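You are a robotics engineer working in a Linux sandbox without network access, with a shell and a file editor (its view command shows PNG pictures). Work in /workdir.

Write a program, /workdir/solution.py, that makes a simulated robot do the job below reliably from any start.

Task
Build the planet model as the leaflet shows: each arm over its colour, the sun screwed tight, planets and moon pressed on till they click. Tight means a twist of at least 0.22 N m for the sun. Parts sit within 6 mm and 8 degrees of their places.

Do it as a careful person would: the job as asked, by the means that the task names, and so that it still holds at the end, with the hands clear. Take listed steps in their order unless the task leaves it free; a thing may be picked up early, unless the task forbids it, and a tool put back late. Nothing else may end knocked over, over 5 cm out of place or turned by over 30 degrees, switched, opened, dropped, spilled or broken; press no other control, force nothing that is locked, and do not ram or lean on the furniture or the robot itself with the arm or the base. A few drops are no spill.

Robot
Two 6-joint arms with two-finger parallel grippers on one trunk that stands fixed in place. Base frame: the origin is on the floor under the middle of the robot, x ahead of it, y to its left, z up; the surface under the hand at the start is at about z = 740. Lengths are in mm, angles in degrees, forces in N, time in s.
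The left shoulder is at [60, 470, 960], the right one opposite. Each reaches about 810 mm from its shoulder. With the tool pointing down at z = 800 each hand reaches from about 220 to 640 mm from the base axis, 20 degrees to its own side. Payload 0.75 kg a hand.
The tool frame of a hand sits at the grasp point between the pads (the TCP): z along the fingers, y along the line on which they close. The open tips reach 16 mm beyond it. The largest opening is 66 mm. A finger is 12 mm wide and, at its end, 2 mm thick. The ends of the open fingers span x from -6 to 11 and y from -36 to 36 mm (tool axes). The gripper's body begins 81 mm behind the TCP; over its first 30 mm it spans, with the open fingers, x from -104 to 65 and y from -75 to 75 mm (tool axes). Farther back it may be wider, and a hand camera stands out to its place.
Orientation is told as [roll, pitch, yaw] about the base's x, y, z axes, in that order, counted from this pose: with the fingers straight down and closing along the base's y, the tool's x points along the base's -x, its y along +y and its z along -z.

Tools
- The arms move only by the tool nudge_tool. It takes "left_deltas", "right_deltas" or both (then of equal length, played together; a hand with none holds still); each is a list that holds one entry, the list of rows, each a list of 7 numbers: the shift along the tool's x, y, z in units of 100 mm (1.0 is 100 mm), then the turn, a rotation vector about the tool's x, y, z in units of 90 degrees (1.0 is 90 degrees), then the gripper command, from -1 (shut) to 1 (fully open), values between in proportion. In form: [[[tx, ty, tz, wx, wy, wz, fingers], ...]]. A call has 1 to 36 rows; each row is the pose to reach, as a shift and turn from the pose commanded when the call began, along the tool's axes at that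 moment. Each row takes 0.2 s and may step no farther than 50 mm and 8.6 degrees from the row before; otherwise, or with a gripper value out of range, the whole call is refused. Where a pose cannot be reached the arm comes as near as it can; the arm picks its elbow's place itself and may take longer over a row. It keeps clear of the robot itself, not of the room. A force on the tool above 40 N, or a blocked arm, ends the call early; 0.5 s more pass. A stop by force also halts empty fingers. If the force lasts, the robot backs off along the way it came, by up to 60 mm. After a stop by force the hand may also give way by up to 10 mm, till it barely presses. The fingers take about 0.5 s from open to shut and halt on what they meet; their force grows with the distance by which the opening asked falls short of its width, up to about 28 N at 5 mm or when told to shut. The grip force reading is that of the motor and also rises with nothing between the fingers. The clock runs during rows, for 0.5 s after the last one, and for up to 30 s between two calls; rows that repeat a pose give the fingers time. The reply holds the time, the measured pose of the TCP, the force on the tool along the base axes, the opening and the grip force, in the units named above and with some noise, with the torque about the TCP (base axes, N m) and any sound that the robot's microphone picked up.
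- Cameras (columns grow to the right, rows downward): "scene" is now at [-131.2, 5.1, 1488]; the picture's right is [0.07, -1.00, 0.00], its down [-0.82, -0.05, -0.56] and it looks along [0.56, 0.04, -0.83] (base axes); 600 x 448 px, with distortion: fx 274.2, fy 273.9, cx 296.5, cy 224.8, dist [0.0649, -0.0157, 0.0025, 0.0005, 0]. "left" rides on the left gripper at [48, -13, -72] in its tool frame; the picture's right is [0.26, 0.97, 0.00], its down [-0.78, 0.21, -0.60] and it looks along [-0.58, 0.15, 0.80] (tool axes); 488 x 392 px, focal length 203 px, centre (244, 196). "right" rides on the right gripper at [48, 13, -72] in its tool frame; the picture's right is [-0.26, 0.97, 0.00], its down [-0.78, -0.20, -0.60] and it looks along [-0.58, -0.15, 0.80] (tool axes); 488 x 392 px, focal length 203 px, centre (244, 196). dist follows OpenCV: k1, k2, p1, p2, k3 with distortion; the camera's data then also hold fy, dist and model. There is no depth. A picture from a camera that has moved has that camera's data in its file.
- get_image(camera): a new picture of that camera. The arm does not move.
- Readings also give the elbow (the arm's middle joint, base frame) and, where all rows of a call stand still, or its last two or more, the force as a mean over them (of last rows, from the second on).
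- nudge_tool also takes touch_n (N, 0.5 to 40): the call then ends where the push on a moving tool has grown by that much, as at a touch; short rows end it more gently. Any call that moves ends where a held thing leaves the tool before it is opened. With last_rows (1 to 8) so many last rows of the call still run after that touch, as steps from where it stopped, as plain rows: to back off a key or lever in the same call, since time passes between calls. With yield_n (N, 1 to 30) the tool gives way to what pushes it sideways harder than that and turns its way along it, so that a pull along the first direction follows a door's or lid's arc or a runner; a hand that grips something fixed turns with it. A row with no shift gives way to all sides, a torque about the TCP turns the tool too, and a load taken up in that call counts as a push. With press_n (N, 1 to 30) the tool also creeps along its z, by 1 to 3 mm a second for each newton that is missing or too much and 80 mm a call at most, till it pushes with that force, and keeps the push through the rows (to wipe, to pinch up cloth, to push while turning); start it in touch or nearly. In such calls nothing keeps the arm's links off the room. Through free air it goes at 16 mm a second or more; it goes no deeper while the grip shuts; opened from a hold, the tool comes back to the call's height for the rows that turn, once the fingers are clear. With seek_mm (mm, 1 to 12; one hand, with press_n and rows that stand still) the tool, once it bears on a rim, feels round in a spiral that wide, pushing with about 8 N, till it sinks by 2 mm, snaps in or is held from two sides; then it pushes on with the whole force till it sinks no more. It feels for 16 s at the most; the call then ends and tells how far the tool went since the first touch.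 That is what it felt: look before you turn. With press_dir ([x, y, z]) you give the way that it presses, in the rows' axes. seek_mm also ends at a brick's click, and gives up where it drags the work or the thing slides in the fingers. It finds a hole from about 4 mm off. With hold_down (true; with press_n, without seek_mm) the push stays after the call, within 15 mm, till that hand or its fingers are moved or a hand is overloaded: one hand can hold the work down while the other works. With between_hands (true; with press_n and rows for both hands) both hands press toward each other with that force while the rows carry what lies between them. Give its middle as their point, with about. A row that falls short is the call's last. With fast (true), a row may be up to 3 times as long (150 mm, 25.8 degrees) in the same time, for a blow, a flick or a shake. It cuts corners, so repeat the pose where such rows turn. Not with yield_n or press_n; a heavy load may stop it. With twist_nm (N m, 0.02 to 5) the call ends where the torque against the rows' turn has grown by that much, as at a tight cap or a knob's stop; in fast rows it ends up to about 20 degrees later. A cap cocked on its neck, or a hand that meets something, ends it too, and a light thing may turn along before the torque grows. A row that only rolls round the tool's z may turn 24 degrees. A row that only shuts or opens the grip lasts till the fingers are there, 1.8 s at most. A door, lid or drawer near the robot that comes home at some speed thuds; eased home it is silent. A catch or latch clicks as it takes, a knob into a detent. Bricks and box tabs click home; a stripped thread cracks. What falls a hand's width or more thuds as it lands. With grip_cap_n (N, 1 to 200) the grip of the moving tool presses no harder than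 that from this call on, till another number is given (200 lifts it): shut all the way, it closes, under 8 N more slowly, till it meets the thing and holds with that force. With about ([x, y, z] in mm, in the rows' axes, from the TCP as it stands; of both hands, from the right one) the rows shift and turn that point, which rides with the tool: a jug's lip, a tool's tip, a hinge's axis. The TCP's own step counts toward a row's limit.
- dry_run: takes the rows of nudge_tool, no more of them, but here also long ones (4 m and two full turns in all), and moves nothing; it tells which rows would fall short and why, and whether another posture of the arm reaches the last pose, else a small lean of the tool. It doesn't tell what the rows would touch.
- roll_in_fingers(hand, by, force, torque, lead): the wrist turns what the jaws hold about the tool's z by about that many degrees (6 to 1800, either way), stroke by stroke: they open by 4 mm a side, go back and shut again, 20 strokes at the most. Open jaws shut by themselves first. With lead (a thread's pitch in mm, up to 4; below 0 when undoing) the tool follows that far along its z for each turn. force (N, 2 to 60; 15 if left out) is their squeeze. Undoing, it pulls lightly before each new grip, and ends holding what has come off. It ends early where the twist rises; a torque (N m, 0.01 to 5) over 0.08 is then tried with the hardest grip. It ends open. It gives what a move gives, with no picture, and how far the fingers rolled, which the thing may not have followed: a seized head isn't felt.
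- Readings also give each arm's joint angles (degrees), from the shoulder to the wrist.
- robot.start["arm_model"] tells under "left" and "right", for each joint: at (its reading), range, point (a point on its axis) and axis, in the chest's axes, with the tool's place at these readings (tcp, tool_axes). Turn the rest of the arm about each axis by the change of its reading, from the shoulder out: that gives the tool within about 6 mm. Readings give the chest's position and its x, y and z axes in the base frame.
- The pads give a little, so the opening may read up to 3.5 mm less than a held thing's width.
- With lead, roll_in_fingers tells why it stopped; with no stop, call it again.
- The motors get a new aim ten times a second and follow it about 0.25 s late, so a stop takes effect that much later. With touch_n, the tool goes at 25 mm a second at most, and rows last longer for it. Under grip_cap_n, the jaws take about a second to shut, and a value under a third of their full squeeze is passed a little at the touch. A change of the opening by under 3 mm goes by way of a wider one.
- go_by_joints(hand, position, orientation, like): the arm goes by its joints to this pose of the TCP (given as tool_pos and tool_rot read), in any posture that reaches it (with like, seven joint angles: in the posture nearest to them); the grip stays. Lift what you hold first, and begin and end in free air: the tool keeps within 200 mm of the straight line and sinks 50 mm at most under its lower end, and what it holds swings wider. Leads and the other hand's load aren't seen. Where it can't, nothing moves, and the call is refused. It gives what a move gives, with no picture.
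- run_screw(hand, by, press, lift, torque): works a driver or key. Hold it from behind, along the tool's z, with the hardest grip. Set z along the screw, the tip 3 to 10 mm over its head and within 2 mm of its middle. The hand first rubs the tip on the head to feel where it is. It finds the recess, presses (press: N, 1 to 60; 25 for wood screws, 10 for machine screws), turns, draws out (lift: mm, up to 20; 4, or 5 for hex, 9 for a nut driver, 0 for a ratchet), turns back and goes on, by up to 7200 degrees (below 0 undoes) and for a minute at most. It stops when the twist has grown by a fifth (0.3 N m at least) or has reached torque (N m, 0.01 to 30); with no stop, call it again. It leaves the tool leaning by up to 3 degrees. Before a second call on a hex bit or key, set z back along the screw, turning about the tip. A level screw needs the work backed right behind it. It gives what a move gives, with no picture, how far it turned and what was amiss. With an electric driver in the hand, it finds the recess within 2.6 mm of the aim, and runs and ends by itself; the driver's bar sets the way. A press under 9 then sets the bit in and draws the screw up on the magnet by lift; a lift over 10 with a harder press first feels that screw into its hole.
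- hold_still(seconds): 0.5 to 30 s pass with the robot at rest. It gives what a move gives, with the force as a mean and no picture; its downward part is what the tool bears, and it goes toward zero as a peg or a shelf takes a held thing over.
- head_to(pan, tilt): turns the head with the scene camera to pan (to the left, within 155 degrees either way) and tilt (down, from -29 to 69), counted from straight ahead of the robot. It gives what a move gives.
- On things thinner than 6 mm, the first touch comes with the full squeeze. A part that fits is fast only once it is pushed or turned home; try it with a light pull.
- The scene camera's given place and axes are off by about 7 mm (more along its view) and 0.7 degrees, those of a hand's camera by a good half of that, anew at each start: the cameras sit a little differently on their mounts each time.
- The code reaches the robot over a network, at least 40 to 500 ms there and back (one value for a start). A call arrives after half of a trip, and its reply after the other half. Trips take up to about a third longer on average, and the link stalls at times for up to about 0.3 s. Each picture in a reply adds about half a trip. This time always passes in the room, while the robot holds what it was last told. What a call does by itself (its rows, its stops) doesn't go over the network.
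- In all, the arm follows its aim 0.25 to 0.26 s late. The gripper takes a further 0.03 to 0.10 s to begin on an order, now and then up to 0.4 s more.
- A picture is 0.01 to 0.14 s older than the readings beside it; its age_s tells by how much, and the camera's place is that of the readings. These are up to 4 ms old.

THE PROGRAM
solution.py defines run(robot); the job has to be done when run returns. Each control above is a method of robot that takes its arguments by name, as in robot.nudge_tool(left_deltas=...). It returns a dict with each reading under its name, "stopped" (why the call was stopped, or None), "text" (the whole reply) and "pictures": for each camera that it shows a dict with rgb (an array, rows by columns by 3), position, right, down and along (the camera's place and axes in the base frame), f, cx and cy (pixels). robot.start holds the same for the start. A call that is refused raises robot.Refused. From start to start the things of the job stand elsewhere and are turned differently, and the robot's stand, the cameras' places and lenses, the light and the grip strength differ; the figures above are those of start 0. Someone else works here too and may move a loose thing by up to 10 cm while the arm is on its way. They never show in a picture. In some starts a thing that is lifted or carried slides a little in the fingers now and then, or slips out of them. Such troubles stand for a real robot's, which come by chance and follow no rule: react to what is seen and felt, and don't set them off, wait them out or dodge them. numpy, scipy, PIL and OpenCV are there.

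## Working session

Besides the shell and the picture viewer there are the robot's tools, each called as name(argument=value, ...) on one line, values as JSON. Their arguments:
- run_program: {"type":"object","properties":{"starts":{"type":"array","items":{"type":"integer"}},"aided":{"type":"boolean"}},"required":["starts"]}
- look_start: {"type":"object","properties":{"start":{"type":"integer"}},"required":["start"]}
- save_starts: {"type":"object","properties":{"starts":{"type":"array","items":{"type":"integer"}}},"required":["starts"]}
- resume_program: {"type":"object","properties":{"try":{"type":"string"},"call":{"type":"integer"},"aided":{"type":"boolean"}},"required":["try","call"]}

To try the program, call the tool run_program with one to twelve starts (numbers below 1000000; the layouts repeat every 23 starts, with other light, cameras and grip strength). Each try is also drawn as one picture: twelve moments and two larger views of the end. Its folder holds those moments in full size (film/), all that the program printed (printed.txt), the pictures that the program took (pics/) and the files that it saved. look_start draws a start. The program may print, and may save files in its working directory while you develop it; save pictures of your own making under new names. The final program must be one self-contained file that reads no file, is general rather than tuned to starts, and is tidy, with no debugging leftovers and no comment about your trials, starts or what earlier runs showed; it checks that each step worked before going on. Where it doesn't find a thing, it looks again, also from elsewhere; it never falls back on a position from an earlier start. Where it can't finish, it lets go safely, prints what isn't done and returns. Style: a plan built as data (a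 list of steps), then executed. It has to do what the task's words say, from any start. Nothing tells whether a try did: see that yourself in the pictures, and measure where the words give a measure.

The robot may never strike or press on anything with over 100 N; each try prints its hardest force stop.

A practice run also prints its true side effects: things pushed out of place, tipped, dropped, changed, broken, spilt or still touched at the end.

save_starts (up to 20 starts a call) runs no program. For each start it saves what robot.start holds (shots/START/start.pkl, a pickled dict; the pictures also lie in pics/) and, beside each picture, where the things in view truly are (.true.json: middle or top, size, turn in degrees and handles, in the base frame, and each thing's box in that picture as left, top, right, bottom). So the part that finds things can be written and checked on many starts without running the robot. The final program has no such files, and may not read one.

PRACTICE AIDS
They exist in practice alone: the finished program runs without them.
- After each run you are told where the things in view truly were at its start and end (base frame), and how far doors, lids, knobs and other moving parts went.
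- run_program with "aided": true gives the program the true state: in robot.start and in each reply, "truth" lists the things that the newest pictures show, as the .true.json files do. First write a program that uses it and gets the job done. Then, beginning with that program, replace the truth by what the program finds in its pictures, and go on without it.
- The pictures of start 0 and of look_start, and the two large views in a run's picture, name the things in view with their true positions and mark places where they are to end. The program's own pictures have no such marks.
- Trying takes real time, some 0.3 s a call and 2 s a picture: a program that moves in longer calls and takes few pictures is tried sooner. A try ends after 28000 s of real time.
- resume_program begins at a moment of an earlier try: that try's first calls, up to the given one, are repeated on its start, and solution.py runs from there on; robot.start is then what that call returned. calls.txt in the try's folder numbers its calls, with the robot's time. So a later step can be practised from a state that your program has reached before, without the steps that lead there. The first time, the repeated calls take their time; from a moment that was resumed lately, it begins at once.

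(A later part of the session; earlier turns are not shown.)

```bash
cd /workdir && cat src/10_geometry.py src/20_arm.py
```

```text
"""Builds the planet model from its parts, in the order of the leaflet.

Both arms calibrate themselves on the star dial, survey the table and slide the
dial to where they reach it from above.  Every part is then looked at, picked
up, brought to its place, felt home and checked.  Lengths are in mm.
"""
import re
from copy import copy
from dataclasses import dataclass, field, replace
from functools import cached_property
from itertools import islice, product

import cv2
import numpy as np
from scipy.optimize import least_squares
from scipy.spatial import ConvexHull, KDTree
from scipy.spatial.distance import cdist
from scipy.spatial.transform import Rotation

rad, deg, norm = np.radians, np.degrees, np.linalg.norm
EX, EY, EZ = np.eye(3)


class Trouble(Exception):
    """A step did not go as it should."""


# ----------------------------------------------------------------- geometry

def rot_y(a):
    c, s = np.cos(a), np.sin(a)
    return np.array([[c, 0, s], [0, 1, 0], [-s, 0, c]])


def rot_z(a):
    c, s = np.cos(a), np.sin(a)
    return np.array([[c, -s, 0], [s, c, 0], [0, 0, 1]])


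def turn(vector):
    """Rotation matrix of a rotation vector."""
    return cv2.Rodrigues(np.asarray(vector, float))[0]


def turn_vector(matrix):
    return Rotation.from_matrix(matrix).as_rotvec()


def unit(v):
    return v / np.maximum(norm(v, axis=-1, keepdims=True), 1e-9)


def bearing(v):
    return np.arctan2(v[1], v[0])


def wrap(a):
    return (a + np.pi) % (2 * np.pi) - np.pi


def aligning(a, b):
    """The shortest rotation that takes the direction a to b."""
    axis = np.cross(a, b)
    return turn(unit(axis) * np.arctan2(norm(axis), np.dot(a, b)))


class Pose:
    """A rigid placement: position p and rotation R."""

    def __init__(self, p=(0, 0, 0), R=np.eye(3)):
        self.p, self.R = np.array(p, float), R

    def __matmul__(self, other):
        return Pose(self.p + self.R @ other.p, self.R @ other.R)

    def __call__(self, points):
        return np.asarray(points, float) @ self.R.T + self.p

    def __add__(self, shift):
        return Pose(self.p + shift, self.R)

    def __sub__(self, shift):
        return Pose(self.p - shift, self.R)

    def carry(self, balls):
        """Places balls given as rows of x, y, z and radius."""
        balls = np.array(balls, float)
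        return np.c_[self(balls[:, :3]), balls[:, 3]]

    def inverse(self):
        return Pose(-self.R.T @ self.p, self.R.T)

    @property
    def yaw(self):
        return bearing(self.R[:, 0])

    @property
    def tilt(self):
        return np.arccos(np.clip(self.R[2, 2], -1, 1))


FINGERS_DOWN = np.diag([-1., 1, -1])


def leaning(azimuth, lean):
    """Tool rotation with a level closing line; the fingers point toward azimuth by lean."""
    return rot_z(azimuth) @ rot_y(-lean) @ FINGERS_DOWN


# --------------------------------------------------------------- kinematics
# Joints: waist, shoulder, elbow, forearm roll, wrist pitch, tool roll.

SHOULDER = {'left': (60, 470, 960), 'right': (60, -470, 960)}
UPPER_ARM, FOREARM, HAND = np.array([60., 0, 300]), 300., 199.7
WRIST_REACH, WRIST_LIMIT = 592., 600.
JOINT_LOW, JOINT_HIGH = rad([[-120, -80, 20, -158, 6, -165], [120, 69.2, 165, 158, 121, 165]])
COMMAND_RANGE = rad([[-174, -103, 14, -174, -104, -174], [174, 69.9, 177, 174, 125.5, 174]])
JOINT_SCALE = np.array([550., 550, 420, 200, 200, 130])      # mm of motion for a radian
STIFFNESS = deg([2.7, 4.6, 5.6, .82, 1.8, .18])              # N m for a radian


class Linkage:
    """The kinematics of an arm whose shoulder has the pose base."""

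    def __init__(self, base):
        self.base = base

    def chain(self, q):
        """Tool pose, and a point and the axis of every joint."""
        waist = self.base.R @ rot_z(q[0])
        upper = waist @ rot_y(q[1])
        fore = upper @ rot_y(q[2])
        rolled = fore @ rot_z(q[3])
        pitched = rolled @ rot_y(q[4])
        elbow = self.base.p + upper @ UPPER_ARM
        wrist = elbow + fore[:, 2] * FOREARM
        tool = Pose(wrist + pitched[:, 2] * HAND, pitched @ rot_z(q[5]))
        return (tool, [self.base.p] * 2 + [elbow] + [wrist] * 3,
                [waist[:, 2], waist[:, 1], waist[:, 1], fore[:, 2], rolled[:, 1], pitched[:, 2]])

    def forward(self, q):
        return self.chain(q)[0]

    def jacobian(self, q):
        """Metres and radians of the tool for each radian of a joint."""
        tool, points, axes = self.chain(q)
        return np.vstack([np.cross(axes, tool.p - points).T / 1000, np.transpose(axes)])

    def inverse(self, tool):
        tool = self.base.inverse() @ tool
        w = tool.p - tool.R[:, 2] * HAND
        upper, offset = norm(UPPER_ARM), np.arctan2(UPPER_ARM[0], UPPER_ARM[2])
        bend = np.arccos(np.clip((w @ w - upper ** 2 - FOREARM ** 2) / (2 * upper * FOREARM), -1, 1))
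        shoulder = (np.arctan2(norm(w[:2]), w[2]) - offset
                    - np.arctan2(FOREARM * np.sin(bend), upper + FOREARM * np.cos(bend)))
        m = (rot_z(bearing(w)) @ rot_y(shoulder + bend + offset)).T @ tool.R
        return np.array([bearing(w), shoulder, bend + offset, np.arctan2(m[1, 2], m[0, 2]),
                         np.arccos(np.clip(m[2, 2], -1, 1)), np.arctan2(m[2, 1], -m[2, 0])])

    def stretch(self, tool):
        return norm(tool.p - tool.R[:, 2] * HAND - self.base.p)

    def reach(self, tool, easily=False):
        """The joints for a tool pose, or None if it lies outside the arm's range."""
        if self.stretch(tool) > (WRIST_REACH if easily else WRIST_LIMIT):
            return None
        q = self.inverse(tool)
        return q if np.all(q > JOINT_LOW) and np.all(q < JOINT_HIGH) and q[4] > easily * rad(14) else None


# ------------------------------------------------------------------ one arm

FULL_OPENING = 66.
EASING = (15, 10.5, 6.8, 3.8, 1.8, .6, 0)       # the heights through which a dip comes down


def read_tool(reply, side):
    turned = Rotation.from_euler('xyz', reply[side + '_tool_rot'], degrees=True).as_matrix()
    return Pose(reply[side + '_tool_pos'], turned @ FINGERS_DOWN)


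def read_camera(picture):
    axes = np.array([picture['right'], picture['down'], picture['along']], float).T
    return Pose(picture['position'], Rotation.from_matrix(axes).as_matrix())


class Arm(Linkage):
    """Moves one arm in true joint angles, making up for offsets, sag and friction."""

    SETTLED = rad([.03, .04, .05, .07, .07, .25])

    def __init__(self, robot, side):
        super().__init__(Pose(SHOULDER[side]))
        self.nominal = Linkage(self.base)
        self.robot, self.side, self.reply = robot, side, robot.start
        tool = read_tool(robot.start, side)
        self.given_mount = tool.inverse() @ read_camera(robot.start['pictures'][side])
        self.mount = self.given_mount
        self.offset = np.zeros(6)
        self.command = self.nominal.inverse(tool)
        self.slope = np.zeros(6)            # the joints' change for each mm of the last dip
        self.opening = FULL_OPENING
        self.lost = False
        self.snapped = False                # whether the last sound was of something snapping on
        self.load = self.held = None        # the part in the fingers and its pose in the tool's frame
        self.woods, self.last_view = [], None

    @property
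    def q(self):
        return self.nominal.inverse(read_tool(self.reply, self.side)) + self.offset

    @property
    def tool(self):
        return self.forward(self.q)

    @property
    def width(self):
        return self.reply[self.side + '_gripper_width']

    @property
    def fingers(self):
        return float(2 * self.opening / FULL_OPENING - 1)

    @property
    def force(self):
        return np.array(self.reply[self.side + '_ft_force'])

    @property
    def twist(self):
        """The torque with which the tool turns things clockwise, seen from above."""
        return self.reply[self.side + '_torque'][2]

    def lead(self, q):
        """How far the joints' commands must lead them when they move down and up their scales."""
        tool, points, _ = self.chain(q)
        lever = norm((.55 * points[3] + .45 * tool.p - self.base.p)[:2]) / 100
        return rad([[-.17, .06 - .37 * lever, -.4, -.15, -.4, -.25], [.12, 1.3 - .16 * lever, .55, .35, .15, .2]])

    def play(self, rows, command):
        """Plays rows that end at a command; after an early end the command is no longer known."""
        reply = self.robot.nudge_tool(**{self.side + '_deltas': [[[*map(float, row), self.fingers] for row in rows]]})
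        self.reply, self.command = reply, command
        for word in re.findall('snap|pop', reply.get('heard') or ''):
            self.snapped = word == 'snap'
        if reply['stopped'] or 'out of reach' in reply['text']:
            self.lost = True
            self.command = self.bearing_down(0)
            raise Trouble(f'the {self.side} arm stopped early ({reply["stopped"] or "out of reach"})')

    def resume(self):
        """Makes the commanded pose known again, by swaying all joints to and fro in free air."""
        middle, self.lost = self.q, False
        for k in range(1, 5):
            goal = middle + (-1) ** k * rad(4)
            self.follow([goal], hold=1)
            self.command = self.command + (self.q - goal) / k

    def send(self, commands, hold=0, step=46.):
        """Plays commanded joint vectors, split into rows of a permitted size."""
        rows, last = [], self.command
        for command in commands:
            command = np.clip(command, *COMMAND_RANGE)
            for n in range(1, 200):
                qs = np.linspace(last, command, n + 1)
                poses = [self.nominal.forward(q) for q in qs]
                if all(norm(a.p - b.p) < step and np.trace(a.R.T @ b.R) > 1 + 2 * np.cos(rad(8.4))
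                       for a, b in zip(poses, poses[1:])):
                    break
            rows += list(zip(qs[1:], poses[1:]))
            last = command
        rows += [(last, self.nominal.forward(last))] * hold
        while rows:
            origin, deltas = self.nominal.forward(self.command).inverse(), []
            while rows and len(deltas) < 36:
                move = origin @ rows[0][1]
                if deltas and np.trace(move.R) < -.9:
                    break
                deltas.append([*move.p / 100, *deg(turn_vector(move.R)) / 90])
                last = rows.pop(0)[0]
            self.play(deltas, last)

    def follow(self, qs, force=None, **options):
        """Goes through true joint vectors; force is what the tool is to put on its surroundings."""
        at, commands = self.q, []
        command = np.clip(self.command, *(at - self.offset + self.lead(at)))
        for q in qs:
            moves = abs(q - at) > self.SETTLED
            command = np.where(moves, q - self.offset + np.where(q > at, *self.lead(q)[::-1]), command)
            at = np.where(moves, q, at)
            commands.append(command + self.give(q, force))
        self.send(commands, **options)

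    def give(self, q, force):
        """How far the joints' commands must lead for the tool to push with a force."""
        return 0 if force is None else self.jacobian(q)[:3].T @ force / STIFFNESS

    def glide(self, goal, pace=12., **options):
        """Goes to a tool pose along a straight line, by pace mm a row."""
        start = self.tool
        spin = turn_vector(goal.R @ start.R.T)
        shares = np.linspace(0, 1, 2 + int(max(norm(goal.p - start.p), 150 * norm(spin)) / pace))[1:]
        self.follow([np.clip(self.inverse(Pose(start.p + (goal.p - start.p) * s, turn(spin * s) @ start.R)),
                             JOINT_LOW - .05, JOINT_HIGH + .02) for s in shares], **options)

    def dip(self, goal):
        """Comes straight down to a pose from a little above it; returns by how much it missed.

        Every joint runs one way from the start, so that its friction is the same each time.
        """
        q = self.inverse(goal)
        shifts, above = self.jacobian(q)[:3], self.inverse(goal + EZ * EASING[0]) - q
        for joint, angle, others in ((0, min(rad(.6), q[4] / 40), [3]), (2, rad(.8) * np.sign(above[2]), [1, 4])):
            above[joint] += angle
            above[others] -= np.linalg.lstsq(shifts[:, others], shifts[:, joint] * angle, rcond=None)[0]
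        low = q - self.offset + np.where(above < 0, *self.lead(q)[::-1])
        top = q + above - self.offset + np.where(above < 0, *self.lead(q))
        self.slope = above / EASING[0]
        self.send([top, top] + [low + self.slope * height for height in EASING[1:]], hold=1)
        return self.tool.p - goal.p

    def sink(self, depth, push=0.):
        """Carries the last dip on by some depth, then pushes down harder by some force."""
        steps = [self.command - self.slope * d for d in np.linspace(0, depth, 2 + int(abs(depth) / 1.2))[1:]]
        self.send(steps + [steps[-1] + self.give(self.q, -EZ * push * s) for s in (.5, 1) if push], hold=1)

    def lower(self, height, push):
        """Carries the last dip on till the tool is down at a height or bears harder by some force."""
        idle = self.force[2]
        for _ in range(int((self.tool.p[2] - height + 8) / 2.5)):
            self.sink(np.clip(self.tool.p[2] - height + .5, 1.2, 2.5))
            log('     lower', self.tool.p[2] - height, self.force, self.snapped)
            if self.tool.p[2] < height + .3 or self.force[2] - idle > push or self.snapped:
                break

    def bearing_down(self, push):
        """The command that leaves the arm where it is, pushing down on what it touches."""
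        give, (down, up) = self.give(self.q, -EZ * push), self.lead(self.q)
        return self.q - self.offset + give + (up + down) / 2 + np.tanh(give / rad(.1)) * (up - down) / 2

    def roll_to(self, angle):
        """Turns the last joint alone, keeping whatever push the command holds."""
        turns = np.linspace(0, angle - self.offset[5] - self.command[5], 2 + int(abs(angle - self.q[5]) / rad(18)))
        rows = [[0, 0, 0, 0, 0, deg(a) / 90] for a in turns[1:]]
        self.play(rows + rows[-1:], self.command + np.eye(6)[5] * turns[-1])

    def relax(self):
        """Takes away whatever push the command still holds."""
        self.send([self.bearing_down(0)])

    def grip(self, opening):
        self.opening = np.clip(opening, 0, FULL_OPENING)
        self.send([], hold=2)

    def view(self):
        picture = self.robot.get_image(camera=self.side)['pictures'][self.side]
        self.last_view = View(picture, self)
        return self.last_view
```

```bash
cd /workdir && cat src/30_view.py src/40_parts.py src/50_world.py
```

```text
# ----------------------------------------------------------------- pictures

TABLE = 740.
WOOD = np.array([170., 125, 75])


class View:
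    """A picture with its camera; colours are scaled so that the table looks alike in all."""

    def __init__(self, picture, arm=None):
        self.arm, self.read = arm, arm and arm.q - arm.offset
        self.focal = np.array([picture['f'], picture.get('fy', picture['f'])], float)
        self.centre = np.array([picture['cx'], picture['cy']], float)
        self.dist = picture.get('dist')
        self.pose = read_camera(picture)
        self.width = arm.width if arm else None
        self.locate()
        self.raw = np.asarray(picture['rgb'])
        woods = arm.woods if arm else []
        if len(woods) < 20:
            woods.append(self.wood_colour())
        self.gain = (WOOD / np.median(woods, 0)).astype('f4')

    def colours(self, uv, how=cv2.INTER_LINEAR):
        return sample(self.raw, uv, how) * self.gain

    def riding(self, frame):
        """This view with its camera told in another frame."""
        view = copy(self)
        view.pose = frame.inverse() @ self.pose
        return view

    def shows(self, points):
        uv = self.project(points)
        u, v = np.moveaxis(np.where(self.inside(uv)[..., None], uv, 0).astype(int), -1, 0)
        return (u > 0) & (self.free[v, u] > 0) & ((points - self.pose.p) @ self.pose.R[:, 2] > 15)

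    def locate(self):
        if self.arm:
            self.tool = self.arm.forward(self.read + self.arm.offset)
            self.pose = self.tool @ self.arm.mount

    def project(self, points, pose=None):
        pose = pose or self.pose
        local = (points - pose.p) @ pose.R
        xy = np.clip(local[..., :2] / np.maximum(local[..., 2:], 1), -2, 2)
        if self.dist is not None:
            k1, k2, p1, p2, _ = self.dist
            x, y, r2 = xy[..., :1], xy[..., 1:], np.minimum((xy * xy).sum(-1, keepdims=True), 3)
            xy = xy * (1 + k1 * r2 + k2 * r2 * r2) + np.concatenate(
                [2 * p1 * x * y + p2 * (r2 + 2 * x * x), p1 * (r2 + 2 * y * y) + 2 * p2 * x * y], -1)
        return xy * self.focal + self.centre

    def inside(self, uv, margin=2):
        return np.all((uv >= margin) & (uv < np.array(self.raw.shape[1::-1]) - margin), -1)

    def wood_colour(self):
        uv = self.project(table_grid(230, 760, -600, 600, 8)).reshape(-1, 2)
        u, v = uv[self.inside(uv)].astype(int).T
        seen = self.raw[v, u].astype(float) + 1
        seen = seen[(seen[:, 0] > 1.35 * seen[:, 2]) & (seen[:, 0] > seen[:, 1]) & (seen[:, 0] > 60)]
        return np.median(seen, 0) if len(seen) > 30 else WOOD

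    @cached_property
    def free(self):
        """The pixels that the hand's own fingers do not cover."""
        mask = np.ones(self.raw.shape[:2], 'u1')
        for points in finger_points(FINGER_OUTLINE, self.width) if self.arm else ():
            local = self.arm.mount.inverse()(points)
            local = local[local[:, 2] > 6]
            outline = cv2.convexHull((local[:, :2] / local[:, 2:] * self.focal + self.centre).astype('i4'))
            cv2.fillConvexPoly(mask, outline, 0)
        return cv2.erode(mask, np.ones((3, 3)), iterations=2)

    def bare_wood(self):
        red, green, blue = np.log(cv2.GaussianBlur(self.raw * self.gain, (0, 0), 1) + 2).transpose(2, 0, 1)
        warm = green - blue
        wood = (warm > .27) & (warm < .95) & (abs(red - green - .6 * warm) < .13) & (green > np.log(35))
        return cv2.morphologyEx(wood.astype('u1'), cv2.MORPH_OPEN, np.ones((5, 5))) > 0


def table_grid(x0, x1, y0, y1, step, z=TABLE):
    x, y = np.meshgrid(np.arange(x0, x1, step), np.arange(y0, y1, step))
    return np.dstack([x, y, np.full(x.shape, z)])


def sample(image, uv, how=cv2.INTER_LINEAR):
    return cv2.remap(image, uv[..., 0].astype('f4'), uv[..., 1].astype('f4'), how)


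# ----------------------------------------------------------------- the dial
# Its frame lies in the middle of its face, with x along the green arrow.

FACE = 20.5
ARROWS = ('green', 'yellow', 'red', 'grey', 'orange', 'blue')
ARROW_COLOURS = np.array([[90., 170, 100], [230, 190, 50], [200, 50, 45],
                          [130, 130, 135], [225, 130, 60], [50, 100, 190]])
FACE_COLOUR = np.array([50., 52, 80])
ARROW_SHAPE = np.array([[81.6, 0, 0], [35.7, 11.25, 0], [45.6, 0, 0], [35.7, -11.25, 0]])


def arrow_edges():
    """Points on the arrows' outlines, with their outward normals and the arrow's number."""
    spans = (np.linspace(.2, .9, 10), np.linspace(.3, .7, 3), np.linspace(.3, .7, 3), np.linspace(.1, .8, 10))
    edges = [(a + (b - a) * s, np.cross(unit(b - a), EZ))
             for a, b, span in zip(ARROW_SHAPE, np.roll(ARROW_SHAPE, -1, 0), spans) for s in span]
    turned = np.concatenate([np.array(edges) @ rot_z(k * np.pi / 3).T for k in range(6)])
    return turned[:, 0], turned[:, 1], np.repeat(np.arange(6), len(edges))


EDGE_POINTS, EDGE_NORMALS, EDGE_ARROW = arrow_edges()


def spot_dial(view, middle, radius, yaws):
    """Rough pose of the dial near a place, by matching its face; and how well it matches."""
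    def opponents(rgb):
        return np.dstack([rgb[..., 0] - rgb[..., 2], rgb[..., 1] - rgb[..., 0]])

    corner, size = np.array(middle[:2]) - radius - 100, 2 * radius + 200
    grid = table_grid(corner[0], corner[0] + size, corner[1], corner[1] + size, 2, TABLE + FACE)
    flat = opponents(view.colours(view.project(grid)))
    best = (-1, None)
    for yaw in yaws:
        face = np.tile(WOOD.astype('f4'), (100, 100, 1))
        cv2.circle(face, (50, 50), 48, FACE_COLOUR.tolist(), -1)
        for k, colour in enumerate(ARROW_COLOURS):
            shape = (ARROW_SHAPE @ rot_z(yaw + k * np.pi / 3).T)[:, :2] / 2 + 50
            cv2.fillPoly(face, [(shape * 8).astype('i4')], colour.tolist(), shift=3)
        _, score, _, at = cv2.minMaxLoc(cv2.matchTemplate(flat, opponents(face), cv2.TM_CCOEFF_NORMED))
        if score > best[0]:
            best = (score, Pose([*(corner + 100 + 2 * np.array(at)), TABLE + FACE], rot_z(yaw)))
    return best[1], best[0]


def trace_arrows(view, dial, width):
    """Finds the arrows' edges within width pixels of where this dial pose puts them."""
    uv = view.project(dial(EDGE_POINTS))
    along = unit(view.project(dial(EDGE_POINTS + np.cross(EZ, EDGE_NORMALS) * .1)) - uv)
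    out = view.project(dial(EDGE_POINTS + EDGE_NORMALS * .1)) - uv
    out = unit(out - along * (out * along).sum(1, keepdims=True))
    steps = np.arange(-width - 1, width + 1.01, .5)
    strip = view.colours(uv[:, None] + out[:, None] * steps[:, None], cv2.INTER_CUBIC)
    contrast = ARROW_COLOURS[EDGE_ARROW] - FACE_COLOUR
    level = np.einsum('ijk,ik->ij', strip, contrast / (contrast ** 2).sum(1, keepdims=True))
    fall = level[:, :-2] - level[:, 2:]
    fall = fall[:, :-2] / 4 + fall[:, 1:-1] / 2 + fall[:, 2:] / 4
    i, row = np.clip(fall.argmax(1), 1, fall.shape[1] - 2), np.arange(len(uv))
    a, b, c = fall[row, i - 1], fall[row, i], fall[row, i + 1]
    shift = steps[i + 2] + .5 * np.clip(.5 * (a - c) / (a - 2 * b + c - 1e-9), -1, 1)
    found = uv + out * shift[:, None]
    beyond = view.colours((found + 3 * out)[:, None])[:, 0]
    good = (b > .08) & (beyond[:, 2] > beyond[:, 0]) & view.inside(uv, 4)
    return found, out, good


def fit_dial(view, dial, level):
    """Fits the dial to its arrows' edges; returns the pose and how many edge points agree."""
    free = [0, 1, 5] if level else list(range(6))
    for width in (10, 6, 3, 2, 2):
        found, out, good = trace_arrows(view, dial, width)
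        if good.sum() < 15:
            return dial, 0

        def moved(x):
            change = np.zeros(6)
            change[free] = x[1:]
            return Pose(dial.p + change[:3], turn(change[3:] / 100) @ dial.R)

        def misfit(x):
            gaps = ((view.project(moved(x)(EDGE_POINTS)) - found) * out).sum(1)[good] + x[0]
            return np.r_[gaps, 3 * x[0], x[1:] * (.1 if width > 6 else .001)]

        fit = least_squares(misfit, np.zeros(len(free) + 1), loss='cauchy', f_scale=width / 6)
        dial = moved(fit.x)
    return dial, int((abs(fit.fun[:good.sum()]) < .6).sum())


def calibrate(arms, sightings, dials):
    """Fits the arms' joint offsets, camera mounts and bases, and the dial's places, to the sightings.

    A sighting is (view, the dial's pose in the camera, which of the dial's places).
    Returns the places and how far off each sighting is.
    """
    def unpack(x):
        for arm, y in zip(arms, x[:34].reshape(2, 17)):
            arm.offset = rad(y[:6])
            arm.mount = Pose(arm.given_mount.p + y[6:9], arm.given_mount.R @ turn(rad(y[9:12])))
            arm.base = Pose(arm.nominal.base.p + y[12:15], turn(rad([*y[15:], 0])))
        return [Pose(dial.p + y[:3], rot_z(rad(y[3])) @ dial.R)
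                for dial, y in zip(dials, x[34:].reshape(-1, 4))]

    def misfit(x):
        places, gaps = unpack(x), []
        for view, seen, k in sightings:
            view.locate()
            dial = view.pose @ seen
            twist = dial.R @ places[k].R.T
            gaps += [(dial.p - places[k].p) / .4, deg((twist - twist.T)[[2, 0, 1], [1, 2, 0]] / 2) / .15]
        spread = [3, 2, 2, 4, 2, 3, 8, 8, 8, .6, .6, .6, 3, 3, 3, 1, 1] * 2 + [50, 50, .2, 20] * len(dials)
        return np.concatenate(gaps + [x / spread])

    fit = least_squares(misfit, np.zeros(34 + 4 * len(dials)), loss='soft_l1', f_scale=2)
    gaps = misfit(fit.x)[:6 * len(sightings)].reshape(-1, 6)
    return unpack(fit.x), .4 * norm(gaps[:, :3], axis=1)


# ---------------------------------------------------------------- the parts

def box(x, y, z):
    return np.array([[a, b, c] for a in x for b in y for c in z], float)


def prism(radius, low, high, sides=20, x=0.):
    a = (np.arange(sides) + .5) * 2 * np.pi / sides
    return np.array([[x + radius * np.cos(t), radius * np.sin(t), z] for t in a for z in (low, high)])


def beads(a, b, radius):
    line = np.linspace(a, b, 2 + int(norm(np.subtract(b, a)) / (1.5 * radius)))
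    return np.c_[line, np.full(len(line), radius)]


def bead_ring(radius, z, size, count):
    return np.c_[prism(radius, z, z, count)[::2], np.full(count, size)]


@dataclass(eq=False)
class Part:
    name: str
    kind: str
    paint: str
    solids: list            # convex point sets that show the paint; a number is a ball's radius
    balls: np.ndarray       # balls that stand for it as an obstacle
    radius: float
    foot: float = 0         # height of its origin when it stands upright
    hole: np.ndarray = None     # the upper rim of its bore
    pins: tuple = ()        # (distance from the hub, height) of an arm's pins
    pose: Pose = None
    fitted: bool = False

    @property
    def spots(self):
        """Points at which its paint shows."""
        if self.foot:
            return np.vstack([rim(self.radius * .6, z * self.radius, 4) for z in (-.3, .3)])
        return self.balls[self.balls[:, 2] < 8, :3]

    @property
    def lying(self):
        return bool(self.pose.tilt > .3)

    @cached_property
    def rests(self):
        """(tilt, height of the middle) for each way in which a ball with a socket lies on its side."""
        tilts = rad(np.arange(30, 150))
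        down = np.array([np.sin(tilts), 0 * tilts, -np.cos(tilts)])
        heights = np.maximum((np.vstack(self.solids[1:]) @ down).max(0), self.radius)
        falls = np.diff(heights - 3 * np.cos(tilts)) < 0
        return [(tilts[k], heights[k]) for k in 1 + np.flatnonzero(falls[:-1] & ~falls[1:])]

    def placed_balls(self, pose=None):
        return (pose or self.pose).carry(self.balls)


HUB_HEIGHT, HUB_FLATS, SOCKET, STUD = 12., 21.6, 8., 7.
BOARD, BOARD_RIM, RING_STAND = 6., 10.5, 15.
FLANGE_TOP, POST_TOP, SUN_SEAT, STUD_TOP = 8., 90.5, 93.5, 103.5      # above the dial's face
# The boards' half sizes and their pegs as balls; the ring's stand is in the middle of the second.
BOARDS = (((119, 129), [(-85, y, 8, 4.5) for y in range(-100, 101, 40)] + [(72, 100, 8, 4.5)]),
          ((125, 125), [(x, y, 10, 2) for x in (-75, 0, 75) for y in (-75, 0, 75)]))


def rim(radius, z, sides=20):
    return prism(radius, z, z, sides)[::2]


def arm_part(colour, *pins):
    """Origin under the middle of the hub, x along the bar."""
    end = max(x for x, _ in pins) + 6
    cuts = np.linspace(10, end, 2 + int(end / 60))
    solids = [prism(12.5, 0, HUB_HEIGHT, 6)] + [box(x, (-5, 5), (0, 4)) for x in zip(cuts, cuts[1:])]
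    balls = [bead_ring(6.5, 6, 6, 6), beads((16, 0, 4), (end - 4, 0, 4), 4)]
    balls += [beads((x, 0, 8), (x, 0, height - 4), 4) for x, height in pins]
    return Part(colour + ' arm', 'arm', colour, solids, np.vstack(balls), HUB_FLATS / 2,
                hole=rim(5.9, HUB_HEIGHT, 6), pins=pins)


def ball_part(name, radius, paint=None, kind='planet', stem=(4.5, SOCKET), ledge=0):
    """Origin in the middle of the ball, with the socket or stem below it."""
    foot = radius + stem[1]
    solids = [radius, prism(stem[0], -foot, 0)] + [prism(ledge, -2, 0)] * bool(ledge)
    balls = [[0, 0, 0, radius], [0, 0, stem[0] - foot, stem[0]]]
    balls += list(bead_ring(ledge - 3, -1, 3, 16)) * bool(ledge)
    return Part(name, kind, paint or name.split()[0], solids, np.array(balls, float), radius, foot)


def make_parts():
    parts = [arm_part('yellow', (160, 106)), arm_part('orange', (130, 91)), arm_part('red', (106, 90)),
             arm_part('blue', (85, 76), (111, 80)), arm_part('green', (66, 65)), arm_part('grey', (50, 55)),
             ball_part('sun', 25.3, 'gold', 'sun', (7.5, 16)), ball_part('yellow planet', 17, ledge=20),
             ball_part('orange planet', 20), ball_part('red planet', 8.5), ball_part('blue planet', 10.5),
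             ball_part('green planet', 10), ball_part('grey planet', 7.5), ball_part('white moon', 6.5),
             Part('brass collar', 'collar', 'brass', [prism(11, 0, 14)], bead_ring(4, 7, 7, 6), 11,
                  hole=rim(6.1, 14)),
             Part('planet ring', 'ring', 'cream', [prism(29, 0, 4, 32)], bead_ring(26, 2, 3, 30), 29,
                  hole=rim(17.4, 4, 32))]
    return {part.name: part for part in parts}


# ------------------------------------------------------- room to move about

def convex(corners):
    """Half-spaces and surface points of the hull of some corners."""
    hull = ConvexHull(corners)
    planes = np.unique(hull.equations.round(4), axis=0)
    ends = hull.points[hull.simplices]
    points = [a + (b - a) * s for a, b in zip(ends.reshape(-1, 3), np.roll(ends, 1, 1).reshape(-1, 3))
              for s in np.linspace(0, 1, 2 + int(norm(b - a) / 22))]
    return planes, np.unique(np.round(points, 1), axis=0)


# A finger, with y counted outward from its pad, and the rest of the hand.
TIP = 16.3
FINGERTIP = box((-2.5, 7.5), (0, 2.5), (TIP,))
FINGER = convex(np.vstack([FINGERTIP, box((-20, 25), (0, 28), (-35,)),
                           box((-25, 31), (0, 30), (-52,)), box((-25, 30), (10, 32), (-81,))]))
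FINGER_OUTLINE = convex(np.vstack([FINGERTIP, box((-9, 11), (0,), (-14,)),
                                   box((-16, 13), (0,), (-45,)), box((-20, 25), (16, 28), (-35,)),
                                   box((-25, 31), (16, 30), (-52,)), box((-25, 30), (16, 32), (-81,))]))[1]
PAD_MIDDLE = 2.5
HAND_BODY = [convex(b) for b in (box((-32, 24), (-75, 75), (-110, -81)),
                                 np.vstack([box((38, 57), (-25, 25), (-65,)), box((24, 68), (-25, 25), (-100, -82))]),
                                 box((-104, -32), (-30, 30), (-150, -85)),
                                 box((-35, 35), (-35, 35), (-230, -110)))]
BODY_POINTS = np.vstack([points for _, points in HAND_BODY])


def finger_points(points, opening):
    one = points + EY * opening / 2
    return one, one * [1, -1, 1]


def depth_outside(points, planes):
    return (points @ planes[:, :3].T + planes[:, 3]).max(-1)


class Floor:
    """A height map of whatever lies on the table."""

    X0, X1, Y0, Y1, CELL = 100., 1000., -800., 800., 2.5

    def __init__(self):
        self.grid = table_grid(self.X0, self.X1, self.Y0, self.Y1, self.CELL)
        self.height = self.grid[..., 2].copy()

    def cells(self, points):
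        cell = np.round((np.asarray(points)[..., :2] - [self.X0, self.Y0]) / self.CELL).astype('i4')
        return np.clip(cell, 0, np.array(self.height.shape[::-1], 'i4') - 1)

    def __call__(self, points):
        cell = self.cells(points)
        return self.height[cell[..., 1], cell[..., 0]]

    def lay(self, points):
        """Sets the ground under a convex shape to the shape's top."""
        cv2.fillConvexPoly(self.height, cv2.convexHull(self.cells(points)), float(points[:, 2].max()))

    def under(self, other):
        """This ground with another height map on top of it."""
        floor = copy(self)
        floor.height = np.maximum(self.height, other)
        return floor


def clutter_heights(scene, floor, dial):
    """How high the big things about may be: up to where the scene camera sees wood behind them."""
    ground = floor.grid[::4, ::4]
    levels = np.arange(0, 340, 10.)
    uv = scene.project(ground[:, :, None] + levels[:, None] * EZ)
    u, v = np.where(scene.inside(uv)[..., None], uv, 0).astype(int).transpose(3, 0, 1, 2)
    clear = scene.bare_wood()[v, u] & (u > 0)
    heights = np.where(clear.any(-1), levels[clear.argmax(-1)], levels[-1])
    heights[norm(ground[..., :2] - dial.p[:2], axis=-1) < 125] = 0
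    heights[ground[..., 0] < 260] = 0
    heights = cv2.morphologyEx(heights, cv2.MORPH_OPEN, np.ones((5, 5)))
    heights = cv2.dilate(cv2.morphologyEx(heights, cv2.MORPH_CLOSE, np.ones((5, 5))), np.ones((2, 2)))
    return TABLE + cv2.resize(heights, floor.height.shape[::-1], interpolation=cv2.INTER_NEAREST)


class Room:
    """Obstacles as a height map and balls (x, y, z, radius)."""

    def __init__(self, floor, balls):
        self.floor, self.balls = floor, balls

    def hand_gaps(self, tool, opening):
        """Clearance of a hand from the floor, also as the fingertips begin to close, and from the balls."""
        points = tool(np.vstack([*finger_points(FINGER[1], opening), *finger_points(FINGERTIP, max(opening - 9, 0)),
                                 BODY_POINTS]))
        low = (points[:, 2] - self.floor(points)).min()
        local = tool.inverse()(self.balls[:, :3])
        near = norm(local + EZ * 90, axis=1) < 190
        if not near.any():
            return low, 50.
        local, radii = local[near], self.balls[near, 3]
        mirrored = np.c_[local[:, 0], abs(local[:, 1]) - opening / 2, local[:, 2]]
        gaps = [depth_outside(mirrored, FINGER[0])] + [depth_outside(local, p) for p, _ in HAND_BODY]
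        return low, (np.min(gaps, 0) - radii).min()

    def ball_gaps(self, balls):
        low = (balls[:, 2] - balls[:, 3] - self.floor(balls)).min()
        return low, (cdist(balls[:, :3], self.balls[:, :3]) - balls[:, 3:] - self.balls[:, 3]).min()

    def clearance(self, arm, q, opening, load=None):
        """Least clearance of hand, forearm and a load given as balls in the tool's frame."""
        tool, points, _ = arm.chain(q)
        balls = np.c_[np.linspace(points[2], points[3], 6), np.full(6, 45.)]
        if load is not None:
            balls = np.vstack([balls, tool.carry(load)])
        return min(*self.hand_gaps(tool, opening), *self.ball_gaps(balls))

    def route(self, arm, start, goal, opening, load=None, margin=22.):
        """Joint vectors from start to goal along the lowest way that passes over everything."""
        ends = [self.clearance(arm, q, opening, load) - 2 for q in (start, goal)]
        best, best_legs = -15, None
        for height in (0, 820, 860, 900, 940, 980, 1030, 1090):
            for pulls in ((0, 0), (.6, .6), (0, .6), (.6, 0)):
                legs = [start, *raised(arm, start, height, pulls[0]), *raised(arm, goal, height, pulls[1])[::-1], goal]
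                spare = np.inf
                for q in np.vstack([np.linspace(a, b, 2 + int(abs((b - a) * JOINT_SCALE).max() / 14))
                                    for a, b in zip(legs, legs[1:])]):
                    wanted = min(margin, *(gap + .12 * norm((q - end) * JOINT_SCALE)
                                           for gap, end in zip(ends, (start, goal))))
                    spare = min(spare, self.clearance(arm, q, opening, load) - wanted)
                    if spare <= best:
                        break
                if spare > best:
                    best, best_legs = spare, legs[1:]
                if best >= 0:
                    return best_legs
        if best_legs is None:
            raise Trouble(f'no free way for the {arm.side} hand')
        return best_legs


def raised(arm, q, height, pull):
    """Joint vectors that lift the tool to a height, drawing it in by pull and as reach demands."""
    tool, steps = arm.forward(q), []
    inward = unit((arm.base.p - tool.p) * [1, 1, 0])
    rise = max(height - tool.p[2], 0)
    for lift in np.linspace(0, rise, 1 + int(np.ceil(rise / 45)))[1:]:
        goal = tool + lift * (EZ + pull * inward)
        wrist = goal.p - goal.R[:, 2] * HAND - arm.base.p
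        excess = norm(wrist[:2]) - np.sqrt(max(WRIST_REACH ** 2 - wrist[2] ** 2, 0))
        q = np.clip(arm.inverse(goal + inward * max(excess, 0)), JOINT_LOW, JOINT_HIGH)
        steps.append(q)
    return steps
```

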